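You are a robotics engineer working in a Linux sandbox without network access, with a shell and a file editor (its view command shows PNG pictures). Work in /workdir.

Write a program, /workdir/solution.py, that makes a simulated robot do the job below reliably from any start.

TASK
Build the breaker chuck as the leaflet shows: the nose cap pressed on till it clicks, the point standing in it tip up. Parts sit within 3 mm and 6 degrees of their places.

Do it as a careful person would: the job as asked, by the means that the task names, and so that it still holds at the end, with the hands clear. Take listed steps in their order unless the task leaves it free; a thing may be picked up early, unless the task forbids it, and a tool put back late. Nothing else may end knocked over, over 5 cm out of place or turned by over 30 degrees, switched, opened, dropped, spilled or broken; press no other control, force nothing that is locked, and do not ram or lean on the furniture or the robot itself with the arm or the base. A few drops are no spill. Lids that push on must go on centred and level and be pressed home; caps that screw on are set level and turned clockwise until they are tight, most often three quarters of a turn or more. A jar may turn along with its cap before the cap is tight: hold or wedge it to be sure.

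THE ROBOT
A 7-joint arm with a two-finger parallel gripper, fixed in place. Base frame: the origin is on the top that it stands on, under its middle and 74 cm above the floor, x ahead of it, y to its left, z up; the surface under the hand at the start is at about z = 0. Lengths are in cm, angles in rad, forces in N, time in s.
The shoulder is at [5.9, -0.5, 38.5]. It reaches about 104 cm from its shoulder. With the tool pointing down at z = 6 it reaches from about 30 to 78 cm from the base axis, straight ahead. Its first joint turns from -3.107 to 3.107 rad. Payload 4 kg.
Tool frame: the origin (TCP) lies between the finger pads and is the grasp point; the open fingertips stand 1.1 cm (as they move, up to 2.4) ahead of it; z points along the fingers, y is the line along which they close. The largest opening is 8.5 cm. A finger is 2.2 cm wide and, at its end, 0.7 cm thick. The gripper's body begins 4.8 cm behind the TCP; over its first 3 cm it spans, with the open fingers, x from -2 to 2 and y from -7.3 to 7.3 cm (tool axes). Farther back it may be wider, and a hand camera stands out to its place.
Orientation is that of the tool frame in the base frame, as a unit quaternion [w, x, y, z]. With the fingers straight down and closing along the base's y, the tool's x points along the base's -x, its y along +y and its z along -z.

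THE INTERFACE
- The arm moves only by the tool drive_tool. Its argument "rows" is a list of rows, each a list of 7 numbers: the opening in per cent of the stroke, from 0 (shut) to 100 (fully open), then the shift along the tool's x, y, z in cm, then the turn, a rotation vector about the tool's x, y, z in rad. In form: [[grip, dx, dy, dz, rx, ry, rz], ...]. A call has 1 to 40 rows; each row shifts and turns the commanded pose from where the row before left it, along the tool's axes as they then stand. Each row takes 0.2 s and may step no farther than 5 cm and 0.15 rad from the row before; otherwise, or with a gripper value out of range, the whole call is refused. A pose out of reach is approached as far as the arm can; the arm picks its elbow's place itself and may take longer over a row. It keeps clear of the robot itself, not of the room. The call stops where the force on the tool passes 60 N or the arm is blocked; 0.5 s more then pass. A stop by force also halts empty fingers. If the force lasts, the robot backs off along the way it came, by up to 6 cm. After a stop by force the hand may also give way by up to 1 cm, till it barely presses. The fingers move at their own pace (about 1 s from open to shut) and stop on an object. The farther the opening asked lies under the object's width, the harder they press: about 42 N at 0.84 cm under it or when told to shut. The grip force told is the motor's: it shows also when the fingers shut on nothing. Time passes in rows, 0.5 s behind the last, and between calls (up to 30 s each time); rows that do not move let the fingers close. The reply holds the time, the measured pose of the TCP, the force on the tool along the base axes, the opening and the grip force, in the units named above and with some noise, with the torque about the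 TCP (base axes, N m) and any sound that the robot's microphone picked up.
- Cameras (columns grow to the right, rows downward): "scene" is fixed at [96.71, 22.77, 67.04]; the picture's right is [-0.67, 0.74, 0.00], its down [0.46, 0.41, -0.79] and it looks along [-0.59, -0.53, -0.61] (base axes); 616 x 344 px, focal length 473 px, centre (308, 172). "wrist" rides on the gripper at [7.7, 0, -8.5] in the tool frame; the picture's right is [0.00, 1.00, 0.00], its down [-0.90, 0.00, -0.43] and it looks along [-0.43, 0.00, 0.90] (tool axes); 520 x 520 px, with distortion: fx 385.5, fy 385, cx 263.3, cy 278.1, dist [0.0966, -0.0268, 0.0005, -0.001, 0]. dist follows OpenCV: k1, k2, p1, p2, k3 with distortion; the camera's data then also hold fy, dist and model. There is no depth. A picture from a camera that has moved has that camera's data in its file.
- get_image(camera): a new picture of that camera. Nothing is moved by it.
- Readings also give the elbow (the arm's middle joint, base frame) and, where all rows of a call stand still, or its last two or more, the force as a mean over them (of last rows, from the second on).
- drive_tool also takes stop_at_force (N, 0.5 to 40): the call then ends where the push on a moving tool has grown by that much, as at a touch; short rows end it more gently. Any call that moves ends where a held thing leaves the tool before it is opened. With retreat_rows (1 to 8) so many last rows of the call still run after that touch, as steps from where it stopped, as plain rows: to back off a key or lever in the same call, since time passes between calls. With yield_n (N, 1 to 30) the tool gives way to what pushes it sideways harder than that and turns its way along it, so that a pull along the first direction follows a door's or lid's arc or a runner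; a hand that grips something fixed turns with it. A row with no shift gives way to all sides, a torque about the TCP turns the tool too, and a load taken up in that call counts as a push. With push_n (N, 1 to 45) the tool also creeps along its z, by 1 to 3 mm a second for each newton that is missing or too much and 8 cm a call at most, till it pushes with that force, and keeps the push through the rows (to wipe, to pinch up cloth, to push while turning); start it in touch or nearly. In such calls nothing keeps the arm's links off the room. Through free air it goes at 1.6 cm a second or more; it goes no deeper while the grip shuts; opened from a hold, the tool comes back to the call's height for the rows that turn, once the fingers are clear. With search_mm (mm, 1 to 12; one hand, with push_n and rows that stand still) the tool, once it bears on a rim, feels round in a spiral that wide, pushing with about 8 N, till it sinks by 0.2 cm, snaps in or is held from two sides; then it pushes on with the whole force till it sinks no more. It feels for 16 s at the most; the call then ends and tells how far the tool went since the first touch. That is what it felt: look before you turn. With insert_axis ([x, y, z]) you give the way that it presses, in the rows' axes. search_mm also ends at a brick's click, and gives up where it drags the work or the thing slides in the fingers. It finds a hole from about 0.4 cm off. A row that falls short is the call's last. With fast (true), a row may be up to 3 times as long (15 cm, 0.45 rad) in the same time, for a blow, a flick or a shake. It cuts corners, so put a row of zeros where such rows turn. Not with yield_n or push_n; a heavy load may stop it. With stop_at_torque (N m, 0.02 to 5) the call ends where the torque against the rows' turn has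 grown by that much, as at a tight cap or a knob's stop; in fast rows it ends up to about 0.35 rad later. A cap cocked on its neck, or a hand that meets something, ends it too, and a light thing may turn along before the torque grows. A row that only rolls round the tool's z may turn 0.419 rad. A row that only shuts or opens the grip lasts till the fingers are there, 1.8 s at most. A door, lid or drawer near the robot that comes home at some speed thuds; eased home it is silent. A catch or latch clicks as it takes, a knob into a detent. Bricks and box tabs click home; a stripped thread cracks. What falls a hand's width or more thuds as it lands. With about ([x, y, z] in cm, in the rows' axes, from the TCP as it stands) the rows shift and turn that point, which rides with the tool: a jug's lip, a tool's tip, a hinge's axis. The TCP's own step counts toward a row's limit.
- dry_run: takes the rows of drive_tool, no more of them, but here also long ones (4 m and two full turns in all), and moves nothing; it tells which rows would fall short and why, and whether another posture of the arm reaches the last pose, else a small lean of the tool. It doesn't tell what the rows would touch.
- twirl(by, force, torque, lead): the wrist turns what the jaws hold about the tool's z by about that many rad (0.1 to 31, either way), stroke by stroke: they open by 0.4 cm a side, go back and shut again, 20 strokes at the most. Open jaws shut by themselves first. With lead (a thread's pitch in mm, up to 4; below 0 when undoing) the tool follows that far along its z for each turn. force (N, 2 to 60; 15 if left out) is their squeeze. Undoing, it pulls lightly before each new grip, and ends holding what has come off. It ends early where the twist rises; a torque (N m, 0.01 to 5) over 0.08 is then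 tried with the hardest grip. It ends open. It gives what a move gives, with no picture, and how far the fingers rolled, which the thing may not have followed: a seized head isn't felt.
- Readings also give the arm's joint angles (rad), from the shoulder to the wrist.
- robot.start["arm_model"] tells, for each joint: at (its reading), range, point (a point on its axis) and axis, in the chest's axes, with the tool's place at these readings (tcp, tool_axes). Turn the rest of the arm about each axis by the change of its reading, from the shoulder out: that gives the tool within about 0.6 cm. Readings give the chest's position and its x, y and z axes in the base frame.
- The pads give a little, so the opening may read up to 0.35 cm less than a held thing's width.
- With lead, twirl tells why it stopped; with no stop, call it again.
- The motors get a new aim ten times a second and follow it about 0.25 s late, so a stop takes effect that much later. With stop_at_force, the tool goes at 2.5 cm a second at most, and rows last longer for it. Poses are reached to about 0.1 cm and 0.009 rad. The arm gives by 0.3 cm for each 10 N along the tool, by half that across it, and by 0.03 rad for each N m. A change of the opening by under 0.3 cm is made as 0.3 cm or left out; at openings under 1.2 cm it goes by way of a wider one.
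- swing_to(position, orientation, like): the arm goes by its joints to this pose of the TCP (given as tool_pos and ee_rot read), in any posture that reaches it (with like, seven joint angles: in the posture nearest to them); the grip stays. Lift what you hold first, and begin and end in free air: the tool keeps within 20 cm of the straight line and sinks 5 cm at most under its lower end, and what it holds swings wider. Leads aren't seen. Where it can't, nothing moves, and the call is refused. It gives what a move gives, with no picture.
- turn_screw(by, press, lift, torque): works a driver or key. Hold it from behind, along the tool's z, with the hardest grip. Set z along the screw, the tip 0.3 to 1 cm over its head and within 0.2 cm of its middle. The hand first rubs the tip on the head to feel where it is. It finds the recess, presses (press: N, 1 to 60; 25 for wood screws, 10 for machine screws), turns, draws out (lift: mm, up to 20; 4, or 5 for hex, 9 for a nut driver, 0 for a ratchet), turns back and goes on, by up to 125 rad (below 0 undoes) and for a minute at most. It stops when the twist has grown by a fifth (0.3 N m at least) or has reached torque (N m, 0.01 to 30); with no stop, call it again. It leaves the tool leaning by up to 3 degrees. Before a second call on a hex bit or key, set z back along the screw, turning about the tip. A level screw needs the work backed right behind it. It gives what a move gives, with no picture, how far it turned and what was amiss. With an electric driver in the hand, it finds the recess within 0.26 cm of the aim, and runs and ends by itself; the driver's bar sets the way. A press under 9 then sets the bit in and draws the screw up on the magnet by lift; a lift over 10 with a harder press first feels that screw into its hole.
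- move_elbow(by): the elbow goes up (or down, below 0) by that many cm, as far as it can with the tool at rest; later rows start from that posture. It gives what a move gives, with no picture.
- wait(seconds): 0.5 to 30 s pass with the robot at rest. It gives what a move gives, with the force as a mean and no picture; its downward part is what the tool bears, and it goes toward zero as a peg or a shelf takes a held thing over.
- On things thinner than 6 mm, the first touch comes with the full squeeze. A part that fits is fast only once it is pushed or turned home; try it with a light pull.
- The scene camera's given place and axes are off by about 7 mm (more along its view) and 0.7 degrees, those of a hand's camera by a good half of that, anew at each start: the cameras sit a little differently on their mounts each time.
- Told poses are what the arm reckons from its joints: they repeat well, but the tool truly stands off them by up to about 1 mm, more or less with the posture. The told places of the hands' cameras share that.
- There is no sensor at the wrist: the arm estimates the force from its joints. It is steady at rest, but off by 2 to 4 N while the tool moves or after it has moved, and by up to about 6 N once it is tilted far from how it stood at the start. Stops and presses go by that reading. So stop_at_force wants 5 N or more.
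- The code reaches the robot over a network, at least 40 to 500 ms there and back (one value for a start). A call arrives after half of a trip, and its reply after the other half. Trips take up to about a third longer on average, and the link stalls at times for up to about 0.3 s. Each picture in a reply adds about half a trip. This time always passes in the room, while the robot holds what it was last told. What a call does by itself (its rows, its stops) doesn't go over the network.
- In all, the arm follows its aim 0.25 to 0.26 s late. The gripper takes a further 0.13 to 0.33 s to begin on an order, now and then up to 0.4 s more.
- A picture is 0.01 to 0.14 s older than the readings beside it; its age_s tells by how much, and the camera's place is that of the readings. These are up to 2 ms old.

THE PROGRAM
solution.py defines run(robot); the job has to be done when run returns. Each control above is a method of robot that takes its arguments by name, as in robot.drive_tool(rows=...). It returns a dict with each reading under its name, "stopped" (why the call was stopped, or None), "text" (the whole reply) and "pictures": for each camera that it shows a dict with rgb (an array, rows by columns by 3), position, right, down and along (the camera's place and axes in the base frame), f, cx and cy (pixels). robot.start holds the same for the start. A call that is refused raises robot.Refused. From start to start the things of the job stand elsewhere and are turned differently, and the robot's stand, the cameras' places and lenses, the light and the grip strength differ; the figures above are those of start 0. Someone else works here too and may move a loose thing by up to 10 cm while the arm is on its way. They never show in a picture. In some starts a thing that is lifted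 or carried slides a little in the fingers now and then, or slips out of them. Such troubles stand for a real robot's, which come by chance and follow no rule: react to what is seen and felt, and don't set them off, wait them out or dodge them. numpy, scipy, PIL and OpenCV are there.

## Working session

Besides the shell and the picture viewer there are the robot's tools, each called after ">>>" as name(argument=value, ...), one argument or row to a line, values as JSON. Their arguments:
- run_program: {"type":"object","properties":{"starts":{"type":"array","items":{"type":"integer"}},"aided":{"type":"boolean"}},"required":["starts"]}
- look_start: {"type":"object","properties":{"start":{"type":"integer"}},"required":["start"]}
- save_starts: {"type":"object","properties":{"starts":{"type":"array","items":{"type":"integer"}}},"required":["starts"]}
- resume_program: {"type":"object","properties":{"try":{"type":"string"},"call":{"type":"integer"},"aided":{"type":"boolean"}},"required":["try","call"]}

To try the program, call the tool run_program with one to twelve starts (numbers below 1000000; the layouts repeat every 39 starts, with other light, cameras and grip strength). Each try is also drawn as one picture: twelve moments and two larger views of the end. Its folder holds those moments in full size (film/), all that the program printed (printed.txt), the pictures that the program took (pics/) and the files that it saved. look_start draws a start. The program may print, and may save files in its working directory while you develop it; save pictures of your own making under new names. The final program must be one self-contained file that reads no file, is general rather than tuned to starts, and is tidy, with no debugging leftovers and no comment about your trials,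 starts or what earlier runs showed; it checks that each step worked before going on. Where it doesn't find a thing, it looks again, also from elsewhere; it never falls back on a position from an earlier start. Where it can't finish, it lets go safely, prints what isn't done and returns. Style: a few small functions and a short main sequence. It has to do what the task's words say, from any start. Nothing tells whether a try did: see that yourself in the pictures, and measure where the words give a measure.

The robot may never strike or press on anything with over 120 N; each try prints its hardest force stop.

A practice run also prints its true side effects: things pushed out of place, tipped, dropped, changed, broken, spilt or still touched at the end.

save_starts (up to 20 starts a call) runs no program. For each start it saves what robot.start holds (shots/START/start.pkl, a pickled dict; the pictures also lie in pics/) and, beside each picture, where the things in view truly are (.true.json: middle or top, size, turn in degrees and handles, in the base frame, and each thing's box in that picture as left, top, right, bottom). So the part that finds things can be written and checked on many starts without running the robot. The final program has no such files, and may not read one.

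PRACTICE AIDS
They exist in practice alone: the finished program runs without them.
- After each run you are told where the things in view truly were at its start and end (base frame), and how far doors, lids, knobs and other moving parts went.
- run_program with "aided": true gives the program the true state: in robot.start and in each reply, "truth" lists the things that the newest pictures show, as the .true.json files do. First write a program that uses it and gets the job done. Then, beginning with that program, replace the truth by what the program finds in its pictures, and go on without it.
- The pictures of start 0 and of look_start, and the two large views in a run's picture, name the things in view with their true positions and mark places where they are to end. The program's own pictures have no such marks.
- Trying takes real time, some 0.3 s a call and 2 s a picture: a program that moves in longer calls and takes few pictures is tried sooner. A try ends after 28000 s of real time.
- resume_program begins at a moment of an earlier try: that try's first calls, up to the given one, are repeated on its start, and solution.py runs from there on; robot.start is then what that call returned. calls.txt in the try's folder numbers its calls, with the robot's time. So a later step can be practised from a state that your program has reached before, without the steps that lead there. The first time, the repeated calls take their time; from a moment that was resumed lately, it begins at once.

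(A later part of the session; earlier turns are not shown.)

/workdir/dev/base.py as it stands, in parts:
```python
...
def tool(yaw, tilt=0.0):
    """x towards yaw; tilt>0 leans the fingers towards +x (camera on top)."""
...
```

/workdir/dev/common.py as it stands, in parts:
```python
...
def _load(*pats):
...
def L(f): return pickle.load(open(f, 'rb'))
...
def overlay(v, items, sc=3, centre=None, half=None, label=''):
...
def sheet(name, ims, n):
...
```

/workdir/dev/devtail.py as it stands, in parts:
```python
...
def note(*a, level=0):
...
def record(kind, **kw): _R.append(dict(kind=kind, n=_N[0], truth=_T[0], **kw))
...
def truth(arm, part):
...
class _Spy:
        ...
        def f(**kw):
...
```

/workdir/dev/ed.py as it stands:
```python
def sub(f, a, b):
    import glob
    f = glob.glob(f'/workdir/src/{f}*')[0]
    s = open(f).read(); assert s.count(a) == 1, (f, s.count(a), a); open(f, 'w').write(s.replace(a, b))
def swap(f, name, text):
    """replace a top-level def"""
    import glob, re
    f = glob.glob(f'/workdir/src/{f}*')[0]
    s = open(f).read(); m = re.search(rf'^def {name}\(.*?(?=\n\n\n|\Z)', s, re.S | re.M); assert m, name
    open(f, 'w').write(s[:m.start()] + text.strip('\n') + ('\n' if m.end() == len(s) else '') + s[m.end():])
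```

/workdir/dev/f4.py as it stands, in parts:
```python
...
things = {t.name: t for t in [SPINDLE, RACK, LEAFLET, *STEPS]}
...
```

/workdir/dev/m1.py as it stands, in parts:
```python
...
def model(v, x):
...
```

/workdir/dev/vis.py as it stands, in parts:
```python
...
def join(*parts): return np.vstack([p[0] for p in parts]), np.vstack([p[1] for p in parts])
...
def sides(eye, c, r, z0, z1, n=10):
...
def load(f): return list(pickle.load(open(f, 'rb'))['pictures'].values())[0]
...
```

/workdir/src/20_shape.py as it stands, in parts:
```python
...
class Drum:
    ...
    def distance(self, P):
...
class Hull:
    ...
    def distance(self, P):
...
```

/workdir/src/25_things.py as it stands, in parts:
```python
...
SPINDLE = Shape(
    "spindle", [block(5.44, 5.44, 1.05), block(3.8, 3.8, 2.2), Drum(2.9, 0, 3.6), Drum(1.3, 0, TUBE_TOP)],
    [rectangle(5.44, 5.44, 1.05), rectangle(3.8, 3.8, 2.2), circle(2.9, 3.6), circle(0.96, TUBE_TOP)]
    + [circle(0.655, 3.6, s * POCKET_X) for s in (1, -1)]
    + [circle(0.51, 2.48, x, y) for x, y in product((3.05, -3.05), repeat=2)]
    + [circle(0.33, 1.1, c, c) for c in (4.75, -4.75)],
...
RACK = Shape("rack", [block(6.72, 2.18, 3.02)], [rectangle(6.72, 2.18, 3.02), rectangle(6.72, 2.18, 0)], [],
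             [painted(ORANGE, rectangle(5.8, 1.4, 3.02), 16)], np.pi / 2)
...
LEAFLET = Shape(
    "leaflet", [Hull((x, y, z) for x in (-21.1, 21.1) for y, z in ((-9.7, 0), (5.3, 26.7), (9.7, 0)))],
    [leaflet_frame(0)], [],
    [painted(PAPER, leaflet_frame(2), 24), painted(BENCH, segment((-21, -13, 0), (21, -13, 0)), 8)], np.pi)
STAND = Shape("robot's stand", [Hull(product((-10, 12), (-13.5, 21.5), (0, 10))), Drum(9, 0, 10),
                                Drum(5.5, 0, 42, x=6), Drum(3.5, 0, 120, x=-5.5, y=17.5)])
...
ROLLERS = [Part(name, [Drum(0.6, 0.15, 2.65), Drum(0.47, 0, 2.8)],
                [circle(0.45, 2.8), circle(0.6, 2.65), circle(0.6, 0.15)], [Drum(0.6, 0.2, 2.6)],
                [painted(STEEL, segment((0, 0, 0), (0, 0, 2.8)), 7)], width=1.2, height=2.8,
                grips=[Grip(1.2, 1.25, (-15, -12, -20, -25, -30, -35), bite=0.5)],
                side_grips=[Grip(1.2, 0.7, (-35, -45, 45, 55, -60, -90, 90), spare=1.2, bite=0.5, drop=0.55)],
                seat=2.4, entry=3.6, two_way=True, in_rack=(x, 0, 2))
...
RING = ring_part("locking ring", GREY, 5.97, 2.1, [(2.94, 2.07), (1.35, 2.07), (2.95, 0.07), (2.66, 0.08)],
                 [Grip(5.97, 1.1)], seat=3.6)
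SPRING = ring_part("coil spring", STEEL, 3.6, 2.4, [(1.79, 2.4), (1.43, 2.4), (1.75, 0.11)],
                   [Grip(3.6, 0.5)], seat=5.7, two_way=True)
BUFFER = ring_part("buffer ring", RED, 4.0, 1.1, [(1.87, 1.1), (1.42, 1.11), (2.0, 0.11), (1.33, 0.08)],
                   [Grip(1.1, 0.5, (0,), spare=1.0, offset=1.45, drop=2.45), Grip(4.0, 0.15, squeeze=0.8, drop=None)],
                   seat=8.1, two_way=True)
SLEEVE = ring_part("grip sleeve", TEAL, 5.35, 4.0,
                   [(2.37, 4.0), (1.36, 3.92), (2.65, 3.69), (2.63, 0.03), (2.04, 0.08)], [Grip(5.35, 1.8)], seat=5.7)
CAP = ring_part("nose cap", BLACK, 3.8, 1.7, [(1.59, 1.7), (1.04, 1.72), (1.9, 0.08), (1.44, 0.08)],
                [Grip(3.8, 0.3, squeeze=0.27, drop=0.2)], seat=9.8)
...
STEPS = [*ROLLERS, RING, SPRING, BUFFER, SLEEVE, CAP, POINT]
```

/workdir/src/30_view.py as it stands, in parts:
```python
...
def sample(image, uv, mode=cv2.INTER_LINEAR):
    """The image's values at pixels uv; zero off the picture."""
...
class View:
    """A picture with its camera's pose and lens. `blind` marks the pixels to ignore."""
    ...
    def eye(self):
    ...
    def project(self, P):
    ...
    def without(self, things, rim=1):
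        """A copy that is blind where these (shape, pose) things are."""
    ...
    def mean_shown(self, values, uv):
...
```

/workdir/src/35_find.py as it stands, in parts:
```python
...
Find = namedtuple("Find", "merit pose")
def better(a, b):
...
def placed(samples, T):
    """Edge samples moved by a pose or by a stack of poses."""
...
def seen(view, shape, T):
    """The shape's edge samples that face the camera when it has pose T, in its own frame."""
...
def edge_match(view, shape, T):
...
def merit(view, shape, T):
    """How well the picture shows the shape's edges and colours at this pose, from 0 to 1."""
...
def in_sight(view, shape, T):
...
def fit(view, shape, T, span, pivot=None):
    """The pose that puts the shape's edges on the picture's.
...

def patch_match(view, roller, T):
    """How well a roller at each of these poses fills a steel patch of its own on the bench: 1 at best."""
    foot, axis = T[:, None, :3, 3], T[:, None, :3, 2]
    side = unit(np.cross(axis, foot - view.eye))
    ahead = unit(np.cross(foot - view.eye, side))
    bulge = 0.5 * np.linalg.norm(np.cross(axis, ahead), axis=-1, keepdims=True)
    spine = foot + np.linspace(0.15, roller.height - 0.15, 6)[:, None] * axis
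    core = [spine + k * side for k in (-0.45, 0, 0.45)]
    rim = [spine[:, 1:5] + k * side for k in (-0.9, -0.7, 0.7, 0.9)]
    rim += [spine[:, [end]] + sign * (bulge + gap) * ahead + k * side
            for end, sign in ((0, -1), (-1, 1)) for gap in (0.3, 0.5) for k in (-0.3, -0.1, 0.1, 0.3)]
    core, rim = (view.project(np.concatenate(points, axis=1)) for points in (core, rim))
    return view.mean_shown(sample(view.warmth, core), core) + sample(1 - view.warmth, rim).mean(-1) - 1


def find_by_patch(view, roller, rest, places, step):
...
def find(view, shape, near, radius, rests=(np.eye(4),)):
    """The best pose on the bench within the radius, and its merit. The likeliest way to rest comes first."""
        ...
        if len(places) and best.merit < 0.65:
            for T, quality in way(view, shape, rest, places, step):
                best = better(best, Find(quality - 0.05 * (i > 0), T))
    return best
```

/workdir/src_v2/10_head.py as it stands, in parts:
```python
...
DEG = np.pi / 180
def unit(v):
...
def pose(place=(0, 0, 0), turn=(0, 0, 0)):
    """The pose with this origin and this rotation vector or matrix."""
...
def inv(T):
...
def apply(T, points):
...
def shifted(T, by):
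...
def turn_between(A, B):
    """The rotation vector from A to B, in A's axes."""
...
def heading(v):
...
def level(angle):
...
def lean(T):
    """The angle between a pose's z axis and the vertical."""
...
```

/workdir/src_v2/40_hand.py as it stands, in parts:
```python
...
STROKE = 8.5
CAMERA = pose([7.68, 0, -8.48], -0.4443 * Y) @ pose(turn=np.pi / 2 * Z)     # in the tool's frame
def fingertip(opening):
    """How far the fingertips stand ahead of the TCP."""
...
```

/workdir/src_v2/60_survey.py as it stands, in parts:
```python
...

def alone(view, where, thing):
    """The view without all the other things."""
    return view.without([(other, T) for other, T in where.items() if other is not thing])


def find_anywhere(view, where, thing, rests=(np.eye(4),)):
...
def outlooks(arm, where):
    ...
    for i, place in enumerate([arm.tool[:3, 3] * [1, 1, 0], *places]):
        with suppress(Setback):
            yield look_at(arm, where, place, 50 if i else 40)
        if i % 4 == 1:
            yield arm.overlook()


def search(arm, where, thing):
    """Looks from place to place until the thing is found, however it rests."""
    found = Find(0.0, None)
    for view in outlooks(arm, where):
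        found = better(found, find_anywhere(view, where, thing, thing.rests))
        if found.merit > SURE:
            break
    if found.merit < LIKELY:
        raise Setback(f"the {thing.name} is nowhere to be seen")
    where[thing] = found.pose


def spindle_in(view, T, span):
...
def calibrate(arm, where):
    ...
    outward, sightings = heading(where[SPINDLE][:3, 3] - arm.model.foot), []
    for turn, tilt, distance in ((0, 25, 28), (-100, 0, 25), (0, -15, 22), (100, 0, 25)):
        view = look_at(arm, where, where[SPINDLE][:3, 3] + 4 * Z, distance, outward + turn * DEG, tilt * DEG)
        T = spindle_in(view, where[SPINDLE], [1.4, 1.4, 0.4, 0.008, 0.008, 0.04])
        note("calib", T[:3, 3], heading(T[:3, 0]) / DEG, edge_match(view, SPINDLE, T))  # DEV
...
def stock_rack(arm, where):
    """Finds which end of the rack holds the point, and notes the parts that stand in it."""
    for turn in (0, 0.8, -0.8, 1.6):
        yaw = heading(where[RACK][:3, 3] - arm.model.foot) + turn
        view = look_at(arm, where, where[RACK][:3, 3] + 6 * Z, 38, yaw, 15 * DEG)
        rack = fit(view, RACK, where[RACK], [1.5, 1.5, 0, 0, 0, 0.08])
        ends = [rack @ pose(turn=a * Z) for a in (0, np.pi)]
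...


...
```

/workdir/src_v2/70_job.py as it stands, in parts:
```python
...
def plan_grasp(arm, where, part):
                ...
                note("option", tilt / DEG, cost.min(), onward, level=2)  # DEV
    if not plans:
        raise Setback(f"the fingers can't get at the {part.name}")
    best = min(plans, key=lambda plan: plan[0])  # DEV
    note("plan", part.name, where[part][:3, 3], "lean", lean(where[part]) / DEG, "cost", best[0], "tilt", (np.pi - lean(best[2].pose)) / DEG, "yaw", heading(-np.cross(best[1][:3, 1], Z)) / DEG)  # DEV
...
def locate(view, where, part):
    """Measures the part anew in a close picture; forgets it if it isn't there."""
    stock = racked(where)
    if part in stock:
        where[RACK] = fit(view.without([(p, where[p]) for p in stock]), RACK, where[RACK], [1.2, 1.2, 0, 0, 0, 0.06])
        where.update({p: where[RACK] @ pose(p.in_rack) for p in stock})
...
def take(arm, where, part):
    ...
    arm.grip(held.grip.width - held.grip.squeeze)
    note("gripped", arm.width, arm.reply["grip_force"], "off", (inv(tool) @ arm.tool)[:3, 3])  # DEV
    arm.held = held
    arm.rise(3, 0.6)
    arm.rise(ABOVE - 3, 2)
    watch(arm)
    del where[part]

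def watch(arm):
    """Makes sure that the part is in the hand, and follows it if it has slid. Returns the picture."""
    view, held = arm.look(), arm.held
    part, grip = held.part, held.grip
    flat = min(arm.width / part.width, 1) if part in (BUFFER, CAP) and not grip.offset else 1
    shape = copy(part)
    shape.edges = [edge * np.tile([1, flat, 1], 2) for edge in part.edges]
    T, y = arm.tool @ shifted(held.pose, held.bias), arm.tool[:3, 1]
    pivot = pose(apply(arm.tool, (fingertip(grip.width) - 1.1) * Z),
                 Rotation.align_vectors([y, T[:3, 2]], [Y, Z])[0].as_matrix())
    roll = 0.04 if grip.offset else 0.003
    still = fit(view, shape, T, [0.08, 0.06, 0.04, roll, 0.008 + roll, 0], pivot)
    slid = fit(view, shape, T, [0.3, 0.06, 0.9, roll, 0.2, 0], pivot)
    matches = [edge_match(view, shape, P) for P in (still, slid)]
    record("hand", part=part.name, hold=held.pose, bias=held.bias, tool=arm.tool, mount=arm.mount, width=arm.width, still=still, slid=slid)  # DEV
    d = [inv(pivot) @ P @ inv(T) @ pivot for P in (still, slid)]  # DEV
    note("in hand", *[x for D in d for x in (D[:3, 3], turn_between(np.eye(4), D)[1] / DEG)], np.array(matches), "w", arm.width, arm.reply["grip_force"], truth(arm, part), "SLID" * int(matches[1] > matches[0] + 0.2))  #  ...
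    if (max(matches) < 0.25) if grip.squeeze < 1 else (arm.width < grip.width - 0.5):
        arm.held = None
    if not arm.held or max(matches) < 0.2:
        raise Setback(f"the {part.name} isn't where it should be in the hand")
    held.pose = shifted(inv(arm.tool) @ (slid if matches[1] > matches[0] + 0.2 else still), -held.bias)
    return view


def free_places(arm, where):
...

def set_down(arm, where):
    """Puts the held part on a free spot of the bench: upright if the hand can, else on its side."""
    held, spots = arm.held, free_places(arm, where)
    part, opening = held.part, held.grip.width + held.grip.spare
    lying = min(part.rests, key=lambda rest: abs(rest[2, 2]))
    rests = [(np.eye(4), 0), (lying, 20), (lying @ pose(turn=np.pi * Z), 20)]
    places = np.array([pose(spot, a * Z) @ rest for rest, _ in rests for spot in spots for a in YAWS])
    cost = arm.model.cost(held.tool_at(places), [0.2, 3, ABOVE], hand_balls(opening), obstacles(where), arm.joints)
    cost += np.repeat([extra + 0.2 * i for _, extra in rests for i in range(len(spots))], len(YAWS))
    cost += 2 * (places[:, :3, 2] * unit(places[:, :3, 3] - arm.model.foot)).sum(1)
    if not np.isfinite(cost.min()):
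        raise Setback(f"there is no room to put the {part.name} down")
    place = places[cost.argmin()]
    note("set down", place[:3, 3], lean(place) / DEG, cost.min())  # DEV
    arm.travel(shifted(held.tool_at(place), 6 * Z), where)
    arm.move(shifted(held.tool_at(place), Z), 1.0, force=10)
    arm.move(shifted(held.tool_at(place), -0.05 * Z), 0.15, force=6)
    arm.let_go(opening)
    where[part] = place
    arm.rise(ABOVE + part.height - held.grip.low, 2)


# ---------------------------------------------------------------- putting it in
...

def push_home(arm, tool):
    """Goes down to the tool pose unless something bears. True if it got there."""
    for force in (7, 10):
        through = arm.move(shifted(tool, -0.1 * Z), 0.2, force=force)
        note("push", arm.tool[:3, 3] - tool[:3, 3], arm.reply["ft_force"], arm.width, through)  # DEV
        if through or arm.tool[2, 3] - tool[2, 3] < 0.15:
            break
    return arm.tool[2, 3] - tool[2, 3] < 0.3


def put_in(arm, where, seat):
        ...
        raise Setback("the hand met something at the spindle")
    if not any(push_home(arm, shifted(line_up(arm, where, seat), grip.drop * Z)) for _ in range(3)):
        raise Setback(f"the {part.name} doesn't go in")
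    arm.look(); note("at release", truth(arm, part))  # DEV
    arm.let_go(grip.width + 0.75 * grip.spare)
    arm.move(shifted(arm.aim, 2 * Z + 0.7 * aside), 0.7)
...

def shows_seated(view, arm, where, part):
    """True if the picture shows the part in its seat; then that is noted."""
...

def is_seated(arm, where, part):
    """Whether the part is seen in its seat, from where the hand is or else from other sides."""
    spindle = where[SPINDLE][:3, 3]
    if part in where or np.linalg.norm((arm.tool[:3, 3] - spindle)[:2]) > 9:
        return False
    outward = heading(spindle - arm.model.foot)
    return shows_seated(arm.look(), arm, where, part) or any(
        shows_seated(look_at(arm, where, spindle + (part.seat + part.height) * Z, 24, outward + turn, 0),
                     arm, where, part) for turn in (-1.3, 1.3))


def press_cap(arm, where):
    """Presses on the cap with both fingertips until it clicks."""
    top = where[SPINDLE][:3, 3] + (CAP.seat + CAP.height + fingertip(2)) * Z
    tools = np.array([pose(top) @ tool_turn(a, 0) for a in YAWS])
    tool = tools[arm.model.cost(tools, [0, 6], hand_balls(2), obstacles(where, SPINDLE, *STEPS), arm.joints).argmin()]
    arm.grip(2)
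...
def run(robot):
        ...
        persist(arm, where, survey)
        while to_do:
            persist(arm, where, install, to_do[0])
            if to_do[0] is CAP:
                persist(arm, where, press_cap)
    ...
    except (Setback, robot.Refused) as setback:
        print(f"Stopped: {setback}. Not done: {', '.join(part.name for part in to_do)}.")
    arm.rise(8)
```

```bash
cd /workdir && python - <<'E'
exec(open('/workdir/dev/ed.py').read())
# ---- roller patch: only the lateral surface counts as core
swap('35', 'patch_match', '''
def patch_match(view, roller, T):
    """How well a roller at each of these poses fills a steel patch of its own on the bench: 1 at best."""
    foot, axis = T[:, None, :3, 3], T[:, None, :3, 2]
    side = unit(np.cross(axis, foot - view.eye))
    ahead, crest = unit(np.cross(foot - view.eye, side)), 0.5 * np.cross(axis, side)
    bulge = np.abs((crest * ahead).sum(-1, keepdims=True))
    spine = foot + np.linspace(0.15, roller.height - 0.15, 6)[:, None] * axis
    core = [spine + crest * np.cos(a) + 0.5 * side * np.sin(a) for a in (-1.1, 0, 1.1)]
    rim = [spine[:, 1:5] + k * side for k in (-0.9, -0.7, 0.7, 0.9)]
    rim += [spine[:, [end]] + sign * (bulge + gap) * ahead + k * side
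            for end, sign in ((0, -1), (-1, 1)) for gap in (0.3, 0.5) for k in (-0.3, -0.1, 0.1, 0.3)]
    core, rim = (view.project(np.concatenate(points, axis=1)) for points in (core, rim))
    return view.mean_shown(sample(view.warmth, core), core) + sample(1 - view.warmth, rim).mean(-1) - 1
''')
sub('35', '''            for T, quality in way(view, shape, rest, places, step):
                best = better(best, Find(quality - 0.05 * (i > 0), T))''', '''            for T, quality in way(view, shape, rest, places, step):
                best = better(best, Find(quality - 0.08 * (i > 0), T))''')
# ---- looking
swap('60', 'look_at', '''
def look_at(arm, where, place, distance, slant=0.0, sides=(0.0,)):
    """A wrist picture of the place from about this distance, slanting by this angle to one of these sides."""
    options = np.array(list(product(YAWS, np.arange(-25, 70, 10) * DEG, (1, 1.2))))
    tools = np.array([pose(place) @ tool_turn(a, t) @ pose(-apply(CAMERA, k * distance * Z))
                      for a, t, k in options])
    wanted = np.array([np.cos(slant) * Z + np.sin(slant) * level(side) for side in sides])
    cost = arm.model.cost(tools, [0], hand_balls(STROKE), obstacles(where))
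    cost += 12 * (1 - (-(tools @ CAMERA)[:, :3, 2] @ wanted.T).max(1)) + 0.5 * options[:, 1] ** 2 + 3 * options[:, 2]
    if not np.isfinite(cost.min()):
        raise Setback("there is no place to look from")
    note("look", place, options[cost.argmin()] / [DEG, DEG, 1], cost.min() - 3)  # DEV
    if arm.opening < STROKE:
        arm.grip(STROKE)
    arm.travel(tools[cost.argmin()], where)
    return arm.look()
''')
swap('60', 'alone', '''
def alone(view, where, thing):
    """The view without the robot's stand and all the other things."""
    return view.without([(other, T) for other, T in where.items() if other is not thing] + [(STAND, np.eye(4))])
''')
swap('60', 'spot', '''
def loose(where):
    """The parts that stand upright on the bench."""
    return [part for part in STEPS if part in where and where[part][2, 3] < 0.1]


def spot(view, where, things):
    """Brings what is known of these upright things up to date with the picture."""
    for thing in things:
        if thing not in where:
            found = find_anywhere(view, where, thing)
        elif in_sight(alone(view, where, thing), thing, where[thing]):
            found = find(alone(view, where, thing), thing, where[thing][:3, 3], 3)
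        else:
            continue
        if found.merit > SURE:
            where[thing] = found.pose
''')
swap('60', 'search', '''
def search(arm, where, thing):
    """Looks from place to place until the thing is found, however it rests."""
    found = Find(0.0, None)
    for view in outlooks(arm, where):
        found = better(found, find_anywhere(view, where, thing, thing.rests))
        if found.merit > SURE:
            break
    if found.merit < LIKELY:
        raise Setback(f"the {thing.name} is nowhere to be seen")
    where[thing] = found.pose
''')
sub('60', '''        with suppress(Setback):
            yield look_at(arm, where, place, 50 if i else 40)
''', '''        with suppress(Setback):
            view = look_at(arm, where, place, 50 if i else 40)
            spot(view, where, loose(where))
            yield view
''')
sub('60', '''    for turn, tilt, distance in ((0, 25, 28), (-100, 0, 25), (0, -15, 22), (100, 0, 25)):
        view = look_at(arm, where, where[SPINDLE][:3, 3] + 4 * Z, distance, outward + turn * DEG, tilt * DEG)
''', '''    for side, slant, distance in ((0, 0, 28), (-100, 25, 25), (0, 40, 22), (100, 25, 25)):
        view = look_at(arm, where, where[SPINDLE][:3, 3] + 4 * Z, distance, slant * DEG, [outward + side * DEG])
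''')
sub('60', '''        yaw = heading(where[RACK][:3, 3] - arm.model.foot) + turn
        view = look_at(arm, where, where[RACK][:3, 3] + 6 * Z, 38, yaw, 15 * DEG)
''', '''        view = look_at(arm, where, where[RACK][:3, 3] + 6 * Z, 38, 25 * DEG, flanking(where[RACK], turn))
''')
sub('60', '''def alone(''', '''def flanking(T, turn=0.0):
    """The two directions square to a pose's x axis, turned by this angle."""
    return heading(T[:3, 1]) + turn + np.array([0, np.pi])


def alone(''')
sub('60', 'for turn in (0, 0.8, -0.8, 1.6):', 'for turn in (0, 0.8, -0.8):')
# ---- job
sub('70', '''    if not plans:
        raise Setback(f"the fingers''', '''    if not plans:
        del where[part]
        raise Setback(f"the fingers''')
sub('70', '''    stock = racked(where)
    if part in stock:''', '''    stock = racked(where)
    spot(view, where, [other for other in loose(where) if other is not part])
    if part in stock:''')
sub('70', '''    note("gripped", arm.width, arm.reply["grip_force"], "off", (inv(tool) @ arm.tool)[:3, 3])  # DEV
''', '''    note("gripped", arm.width, arm.reply["grip_force"], "off", (inv(tool) @ arm.tool)[:3, 3])  # DEV
    if arm.width < held.grip.width - 0.5 and held.grip.squeeze == 1:
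        del where[part]
        raise Setback(f"the fingers missed the {part.name}")
''')
swap('70', 'watch', '''
def watch(arm):
    """Makes sure that the part is in the hand, and follows it if it has slid or turned. Returns the picture."""
    view, held = arm.look(), arm.held
    part, grip = held.part, held.grip
    flat = min(arm.width / part.width, 1) if part in (BUFFER, CAP) and not grip.offset else 1
    shape = copy(part)
    shape.edges = [edge * np.tile([1, flat, 1], 2) for edge in part.edges]
    T, y = arm.tool @ shifted(held.pose, held.bias), arm.tool[:3, 1]
    pivot = pose(apply(arm.tool, (fingertip(grip.width) - 1.1) * Z),
                 Rotation.align_vectors([y, T[:3, 2]], [Y, Z])[0].as_matrix())
    play = np.array([0.07, 0.06, 0.04, 0.003, 0.01, 0]) + 0.04 * bool(grip.offset) * np.r_[0, 0, 0, 1, 1, 0]
    slips = [(0, 0), (0.07, [0, 0, 1.6, 0, 0, 0])] + [(0.15, [0.25, 0, 0.3, 0, 0.21, 0])] * (not part.in_rack)
    fits = [(doubt, fit(view, shape, T, play + slip, pivot)) for doubt, slip in slips]
    found = max((Find(edge_match(view, shape, F) - doubt, F) for doubt, F in fits), key=lambda f: f.merit)
    record("hand", part=part.name, hold=held.pose, bias=held.bias, tool=arm.tool, mount=arm.mount, width=arm.width)  # DEV
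    D = inv(pivot) @ found.pose @ inv(T) @ pivot  # DEV
    note("in hand", D[:3, 3], turn_between(np.eye(4), D)[1] / DEG, [edge_match(view, shape, F) for _, F in fits], "w", arm.width, arm.reply["grip_force"], truth(arm, part), "SLID" * int(found.pose is not fits[0][1]))  # DEV
    if (found.merit < 0.25) if grip.squeeze < 1 else (arm.width < grip.width - 0.5):
        arm.held = None
    if not arm.held or found.merit < 0.15:
        raise Setback(f"the {part.name} isn't where it should be in the hand")
    held.pose = shifted(inv(arm.tool) @ found.pose, -held.bias)
    return view
''')
swap('70', 'set_down', '''
def set_down(arm, where):
    """Puts the held part back in the rack or on a free spot of the bench: upright if the hand can, else on its side."""
    held, spots = arm.held, free_places(arm, where)
    part, opening = held.part, held.grip.width + held.grip.spare
    lying = min(part.rests, key=lambda rest: abs(rest[2, 2]))
    rests = [(spot, np.eye(4), 0) for spot in ([apply(where[RACK], part.in_rack)] if part.in_rack else spots)]
    rests += [(spot, lying @ pose(turn=a * Z), 20) for spot in spots for a in (0, np.pi)]
    places = np.array([pose(spot, a * Z) @ rest for spot, rest, _ in rests for a in YAWS])
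    cost = arm.model.cost(held.tool_at(places), [0.2, 3, ABOVE], hand_balls(opening), obstacles(where), arm.joints)
    cost += np.repeat([extra + 0.1 * i for i, (_, _, extra) in enumerate(rests)], len(YAWS))
    cost += 2 * (places[:, :3, 2] * unit(places[:, :3, 3] - arm.model.foot)).sum(1)
    if not np.isfinite(cost.min()):
        raise Setback(f"there is no room to put the {part.name} down")
    place = places[cost.argmin()]
    note("set down", place[:3, 3], lean(place) / DEG, cost.min())  # DEV
    arm.travel(shifted(held.tool_at(place), 6 * Z), where)
    arm.move(shifted(held.tool_at(place), -0.05 * Z), 0.15, force=7)
    arm.let_go(opening)
    where[part] = place
    arm.rise(ABOVE + part.height - held.grip.low, 2)
''')
swap('70', 'push_home', '''
def push_home(arm, tool):
    """Goes down to the tool pose unless something bears. Returns how far short of it the tool ends."""
    for force in (7, 10):
        through = arm.move(shifted(tool, -0.1 * Z), 0.2, force=force)
        note("push", arm.tool[:3, 3] - tool[:3, 3], arm.reply["ft_force"], arm.width, through)  # DEV
        if through or arm.tool[2, 3] - tool[2, 3] < 0.15:
            break
    return arm.tool[2, 3] - tool[2, 3]
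''')
sub('70', '''    if not any(push_home(arm, shifted(line_up(arm, where, seat), grip.drop * Z)) for _ in range(3)):
''', '''    well_in = np.clip(0.7 * (part.entry - part.seat - grip.drop), 0.3, 2)
    if not any(push_home(arm, shifted(line_up(arm, where, seat), grip.drop * Z)) < short
               for short in (0.3, well_in, well_in)):
''')
sub('70', '''    arm.look(); note("at release", truth(arm, part))  # DEV
''', '')
swap('70', 'shows_seated', '''
def seat_match(view, where, part, seat):
    """How well the picture shows as much of the part as the spindle would leave in sight at this seat."""
    shape = copy(part)
    shape.swatches = part.swatches[:1]
    shape.distance = lambda P: np.minimum(part.distance(P), SPINDLE.distance(apply(inv(where[SPINDLE]) @ seat, P)))
    T = fit(view, shape, seat, [0.08, 0.08, 0.08, 0.01, 0.01, 0])
    note("check", part.name, T[:3, 3] - seat[:3, 3], lean(T) / DEG, edge_match(view, shape, T), merit(view, shape, T), level=0)  # DEV
    return merit(view, shape, T)
''')
swap('70', 'is_seated', '''
def is_seated(arm, where, part):
    """Whether the part is seen in its seat, looking aslant from up to three sides. If so, that is noted."""
    if part in where or np.linalg.norm((arm.tool - where[SPINDLE])[:2, 3]) > 12:
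        return False
    options = [T for T, _ in seats(arm, where, part)][:4 if part in ROLLERS else 1:2]
    for turn in (0, 0.6, -0.6):
        view = look_at(arm, {**where, part: options[0]}, apply(options[0], part.height / 2 * Z),
                       20 + part.seat + part.height / 2, 50 * DEG, flanking(where[SPINDLE], turn))
        record("check", part=part.name, where={k.name: v for k, v in where.items()}, tool=arm.tool, mount=arm.mount, width=arm.width, seat=options[0]); note(truth(arm, part))  # DEV
        for seat in options:
            if seat_match(view, where, part, seat) > 0.3:
                where[part] = seat
                return True
    return False
''')
sub('70', '''        while to_do:
            persist''', '''        while to_do:
            arm.heard = ""
            persist''')
sub('70', '''{', '.join(part.name for part in to_do)}.")
    arm.rise(8)''', '''{', '.join(part.name for part in to_do)}.")
        if arm.held:
            with suppress(Setback):
                set_down(arm, where)
    arm.rise(5)''')
E
python dev/build.py && (python dev/v1.py 0 > /tmp/a.txt 2>&1 & python dev/v1.py 1 > /tmp/b.txt 2>&1; wait; cat /tmp/a.txt /tmp/b.txt | sort -n | awk '$3!="[]"'; python dev/f4.py roller | cut -c1-50)
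```

```text
1357 lines
0 2.6 ['BAD spindle 99.0', 'BAD rack 99.0']
1 2.8 ['BAD spindle 99.0', 'BAD rack 99.0']
2 2.9 ['BAD spindle 99.0', 'BAD rack 99.0', 'BAD leaflet 99.0']
3 3.0 ['BAD spindle 99.0', 'BAD rack 99.0', 'miss nose cap']
4 3.2 ['BAD spindle 99.0', 'BAD rack 99.0']
5 3.0 ['BAD spindle 99.0', 'BAD rack 99.0']
6 3.0 ['BAD spindle 99.0', 'BAD rack 99.0', 'BAD leaflet 99.0']
7 3.0 ['BAD spindle 99.0', 'BAD rack 99.0', 'miss spring']
8 2.4 ['BAD spindle 99.0', 'BAD rack 99.0', 'BAD leaflet 99.0']
9 2.5 ['BAD spindle 99.0', 'BAD rack 99.0', 'BAD leaflet 99.0']
10 2.8 ['BAD spindle 99.0', 'BAD rack 99.0']
11 2.7 ['BAD spindle 99.0', 'BAD rack 99.0']
12 2.8 ['BAD spindle 99.0', 'BAD rack 99.0', 'BAD leaflet 99.0']
13 2.8 ['BAD spindle 99.0', 'BAD rack 99.0', 'BAD leaflet 99.0', 'miss spring']
14 2.7 ['BAD spindle 99.0', 'BAD rack 99.0', 'BAD leaflet 99.0']
15 2.5 ['BAD spindle 99.0', 'BAD rack 99.0', 'BAD leaflet 99.0']
16 2.9 ['BAD spindle 99.0', 'BAD rack 99.0']
17 2.7 ['BAD spindle 99.0', 'BAD rack 99.0', 'BAD leaflet 99.0']
18 2.7 ['BAD spindle 99.0', 'BAD rack 99.0']
19 3.0 ['BAD spindle 99.0', 'BAD rack 99.0']
20 2.7 ['BAD spindle 99.0', 'BAD rack 99.0', 'BAD leaflet 99.0']
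21 2.7 ['BAD spindle 99.0', 'BAD rack 99.0', 'miss buffer']
22 2.6 ['BAD spindle 99.0', 'BAD rack 99.0']
23 2.9 ['BAD spindle 99.0', 'BAD rack 99.0', 'BAD leaflet 99.0']
24 2.7 ['BAD spindle 99.0', 'BAD rack 99.0', 'BAD leaflet 99.0']
25 2.6 ['BAD spindle 99.0', 'BAD rack 99.0', 'miss locking ring']
26 2.5 ['BAD spindle 99.0', 'BAD rack 99.0']
27 2.5 ['BAD spindle 99.0', 'BAD rack 99.0', 'BAD leaflet 99.0']
28 2.9 ['BAD spindle 99.0', 'BAD rack 99.0', 'BAD leaflet 99.0']
29 3.1 ['BAD rack 99.0', 'BAD leaflet 99.0', 'BAD sleeve 4.5', 'BAD buffer 3.1', 'BAD nose cap 4.9', 'BAD spring 3.0']
30 2.7 ['BAD spindle 99.0', 'BAD rack 99.0', 'BAD leaflet 99.0']
31 2.8 ['BAD spindle 99.0', 'BAD rack 99.0', 'BAD leaflet 99.0']
32 2.9 ['BAD spindle 99.0', 'BAD rack 99.0', 'BAD leaflet 99.0']
33 2.9 ['BAD spindle 99.0', 'BAD rack 99.0', 'BAD leaflet 99.0']
34 2.7 ['BAD spindle 99.0', 'BAD rack 99.0']
35 3.0 ['BAD spindle 99.0', 'BAD rack 99.0']
36 3.0 ['BAD spindle 99.0', 'BAD rack 99.0', 'miss spring']
37 2.7 ['BAD spindle 99.0', 'BAD rack 99.0', 'miss nose cap']
38 2.9 ['BAD spindle 99.0', 'BAD rack 99.0']
_start0 36 h32 [90] 0.81 y271 d 0.08 0.1s | 0.69 y
_start0 38 h17 [90] 0.60 y269 d 0.13 0.1s | 0.55 y
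_start0 41 h16 [90] 0.87 y270 d 0.10 0.1s | 0.59 y
_start0 63 h32 [90, 90] 0.55 y273 d 0.08 0.1s | 0.
_start0 65 h17 [90] 0.75 y90 d 0.06 0.1s | 0.61 y3
_start0 68 h16 [90] 0.73 y90 d 0.03 0.1s | 0.62 y3
_start1 49 h32 [90, 90] 0.75 y90 d 0.21 0.1s | 0.7
_start1 51 h16 [90] 0.64 y90 d 0.31 0.1s | 0.50 y3
_start1 54 h16 [90] 0.78 y92 d 0.13 0.1s | 0.72 y3
start12 34 h31 [90] 0.80 y90 d 0.09 0.1s | 0.70 y3
start12 36 h16 [90] 0.90 y89 d 0.16 0.1s | 0.42 y3
start12 39 h16 [90] 0.77 y90 d 0.15 0.1s | 0.50 y3
start12 57 h31 [90, 90] 0.89 y89 d 0.10 0.1s | 0.6
start12 59 h17 [90] 0.60 y269 d 0.10 0.1s | 0.50 y
start12 62 h16 [90] 0.63 y271 d 0.03 0.1s | 0.43 y
start20 46 h32 [90, 90] 0.84 y268 d 0.23 0.1s | 0.
start20 48 h17 [90] 0.83 y269 d 0.13 0.1s | 0.48 y
start20 51 h16 [90, 90] 0.61 y269 d 0.06 0.1s | 0.
_start6 50 h31 [90, 90] 0.93 y269 d 0.31 0.1s | 0.
_start6 52 h16 [90] 0.88 y92 d 0.16 0.1s | 0.55 y2
_start6 55 h16 [90] 0.89 y91 d 0.13 0.1s | 0.56 y2
```

```bash
cd /workdir && cat > dev/s9.py <<'E'
from common import *
exec(_load()); exec(open('dev/devtail.py').read().split('#EXPERIMENT')[0])
names={SPINDLE:'spindle',RACK:'rack',LEAFLET:'leaflet',SLEEVE:'sleeve',BUFFER:'buffer',RING:'locking ring',CAP:'nose cap',SPRING:'spring'}
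ims=[]
for s in map(int, sys.argv[1:]):
    st=L(f'shots/{s}/start.pkl'); v=View(st['pictures']['scene']); where={}; _LOG.clear(); spot(v,where,list(names)); print('\n'.join(_LOG), v.eye)
    print([(t['name'], t.get('centre')) for t in json.load(open(glob.glob(f'shots/{s}/pics/*scene*.true.json')[0]))])
    ims.append(overlay(v.without([(STAND, np.eye(4))]),[placed(seen(v,k,T),T) for k,T in where.items()],2,label=str(s)))
sheet('a',ims,1)
E
python dev/s9.py 29 37
```

```text
[0] spot spindle 0.43 [51.08 30.11  0.  ] 0.0
[0] spot rack 0.73 [30.37 31.14  0.  ] 0.0
[0] spot leaflet 0.73 [50.98 62.19  0.  ] 0.0
[0] spot grip sleeve 0.71 [38.76 41.17 -0.  ] 0.0
[0] spot buffer ring 0.79 [69.16 34.14 -0.  ] 0.0
[0] spot locking ring 0.8 [70.63 23.71  0.  ] 0.0
[0] spot nose cap 0.72 [20.59 21.84  0.  ] 0.0
[0] spot coil spring 0.8 [81.6  47.19 -0.  ] 0.0 [128.49   3.8   63.23]Traceback (most recent call last):
  File "/workdir/dev/s9.py", line 7, in <module>
    print([(t['name'], t.get('centre')) for t in json.load(open(glob.glob(f'shots/{s}/pics/*scene*.true.json')[0]))])
            ~^^^^^^^^
TypeError: string indices must be integers, not 'str'
```

View /workdir/view/a.png

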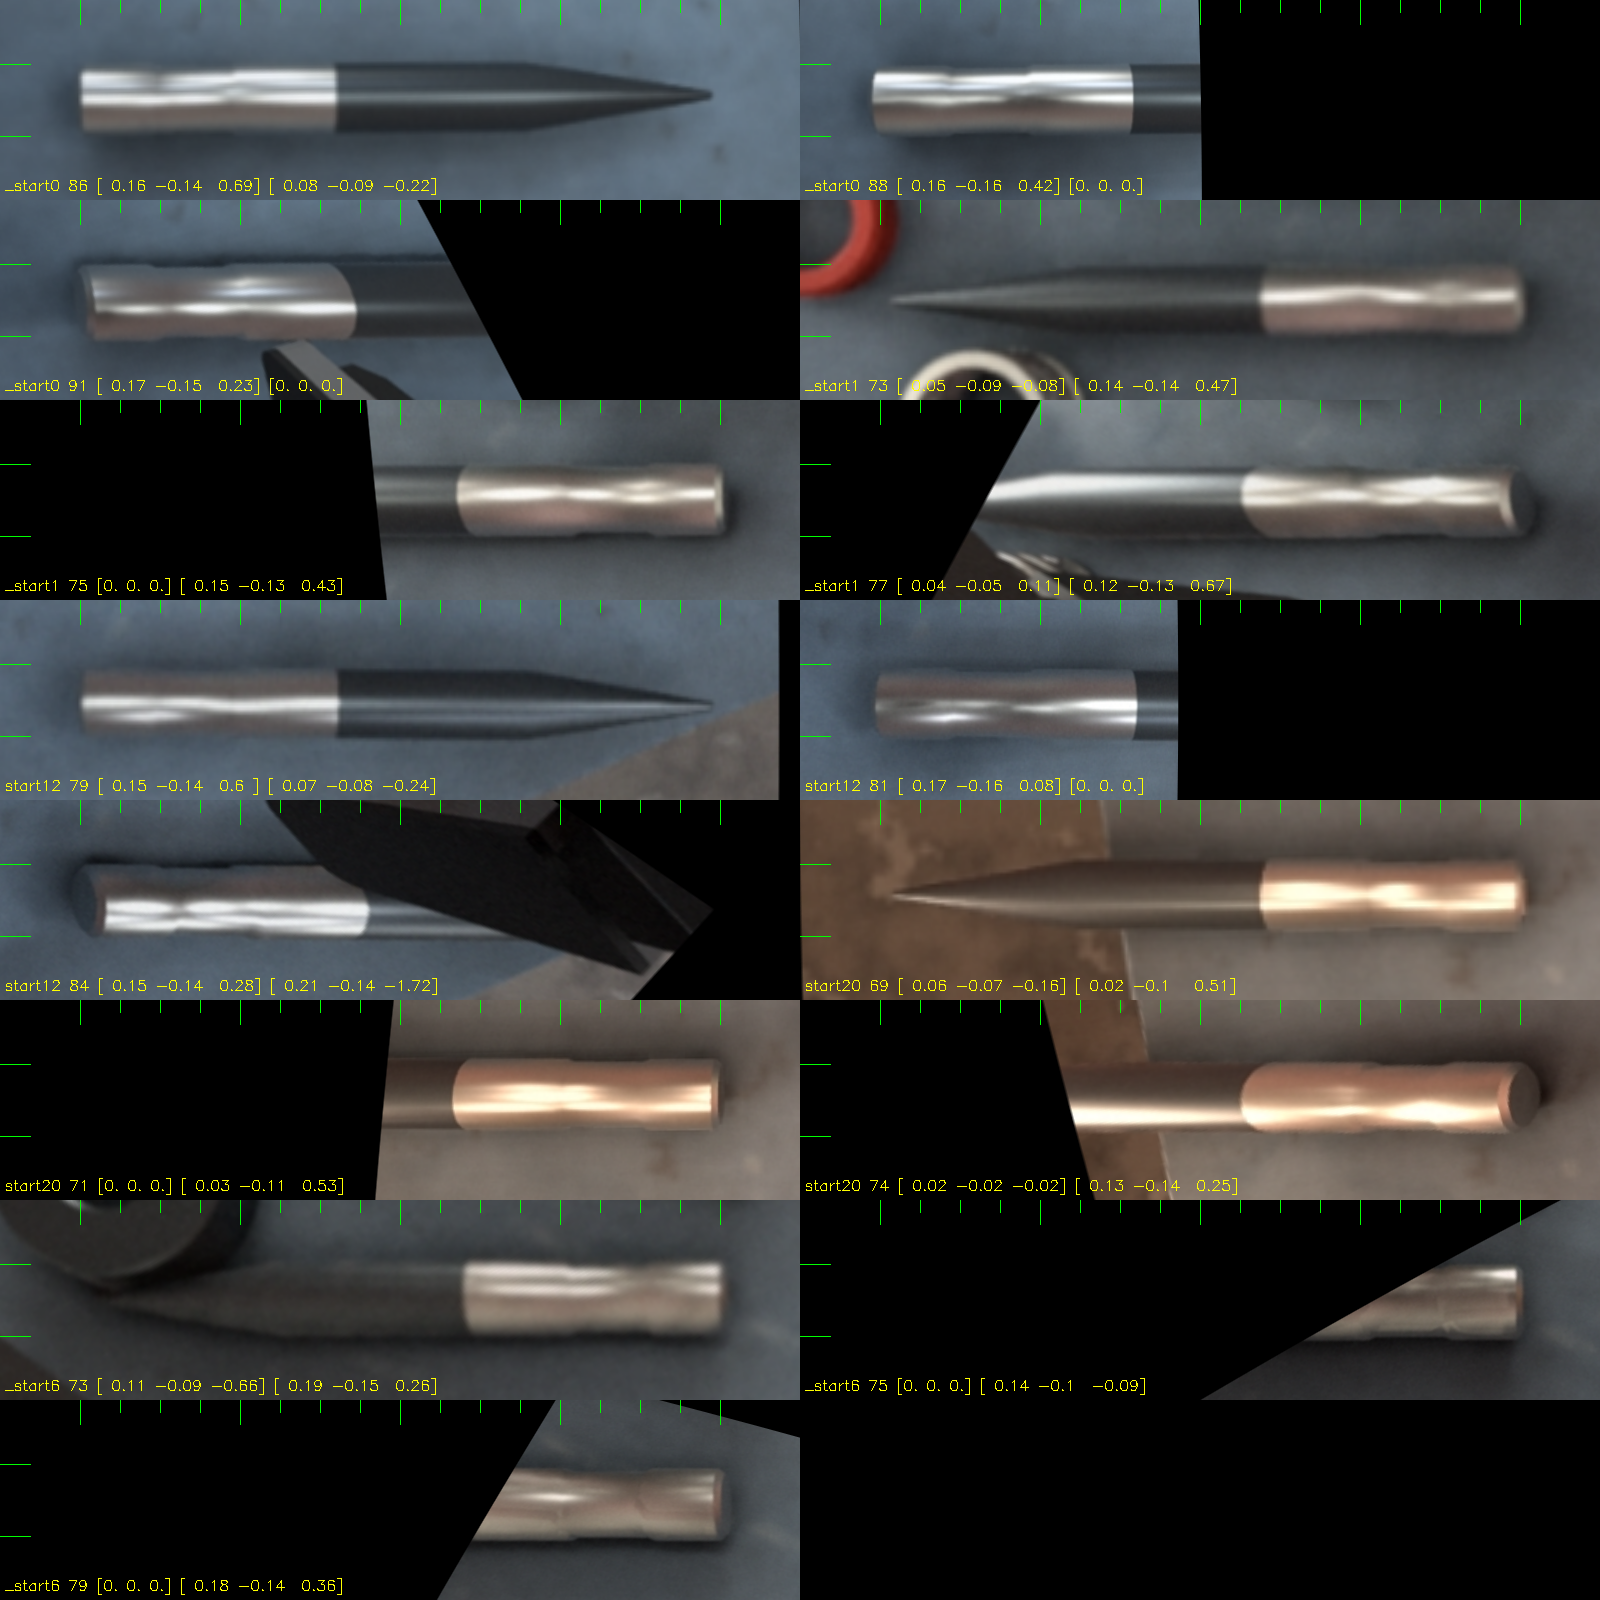

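```bash
cd /workdir && python - <<'E'
exec(open('/workdir/dev/ed.py').read())
swap('60', 'spot', '''
def spot(view, where, things):
    """Brings what is known of these upright things up to date with the picture."""
    for thing in things:
        known, clear = thing in where, alone(view, where, thing)
        if not known or in_sight(clear, thing, where[thing]):
            found = find(clear, thing, where[thing][:3, 3], 6) if known else find_anywhere(view, where, thing)
            note("refresh", thing.name, found.merit, *([found.pose[:3, 3], found.pose[:3, 3] - where[thing][:3, 3], 0] if known and found.merit else []), level=1 if known else 2)  # DEV
            if found.merit > (LIKELY if known and thing is SPINDLE else SURE):
                where[thing] = found.pose
''')
E
python dev/build.py
```

```text
1355 lines
```

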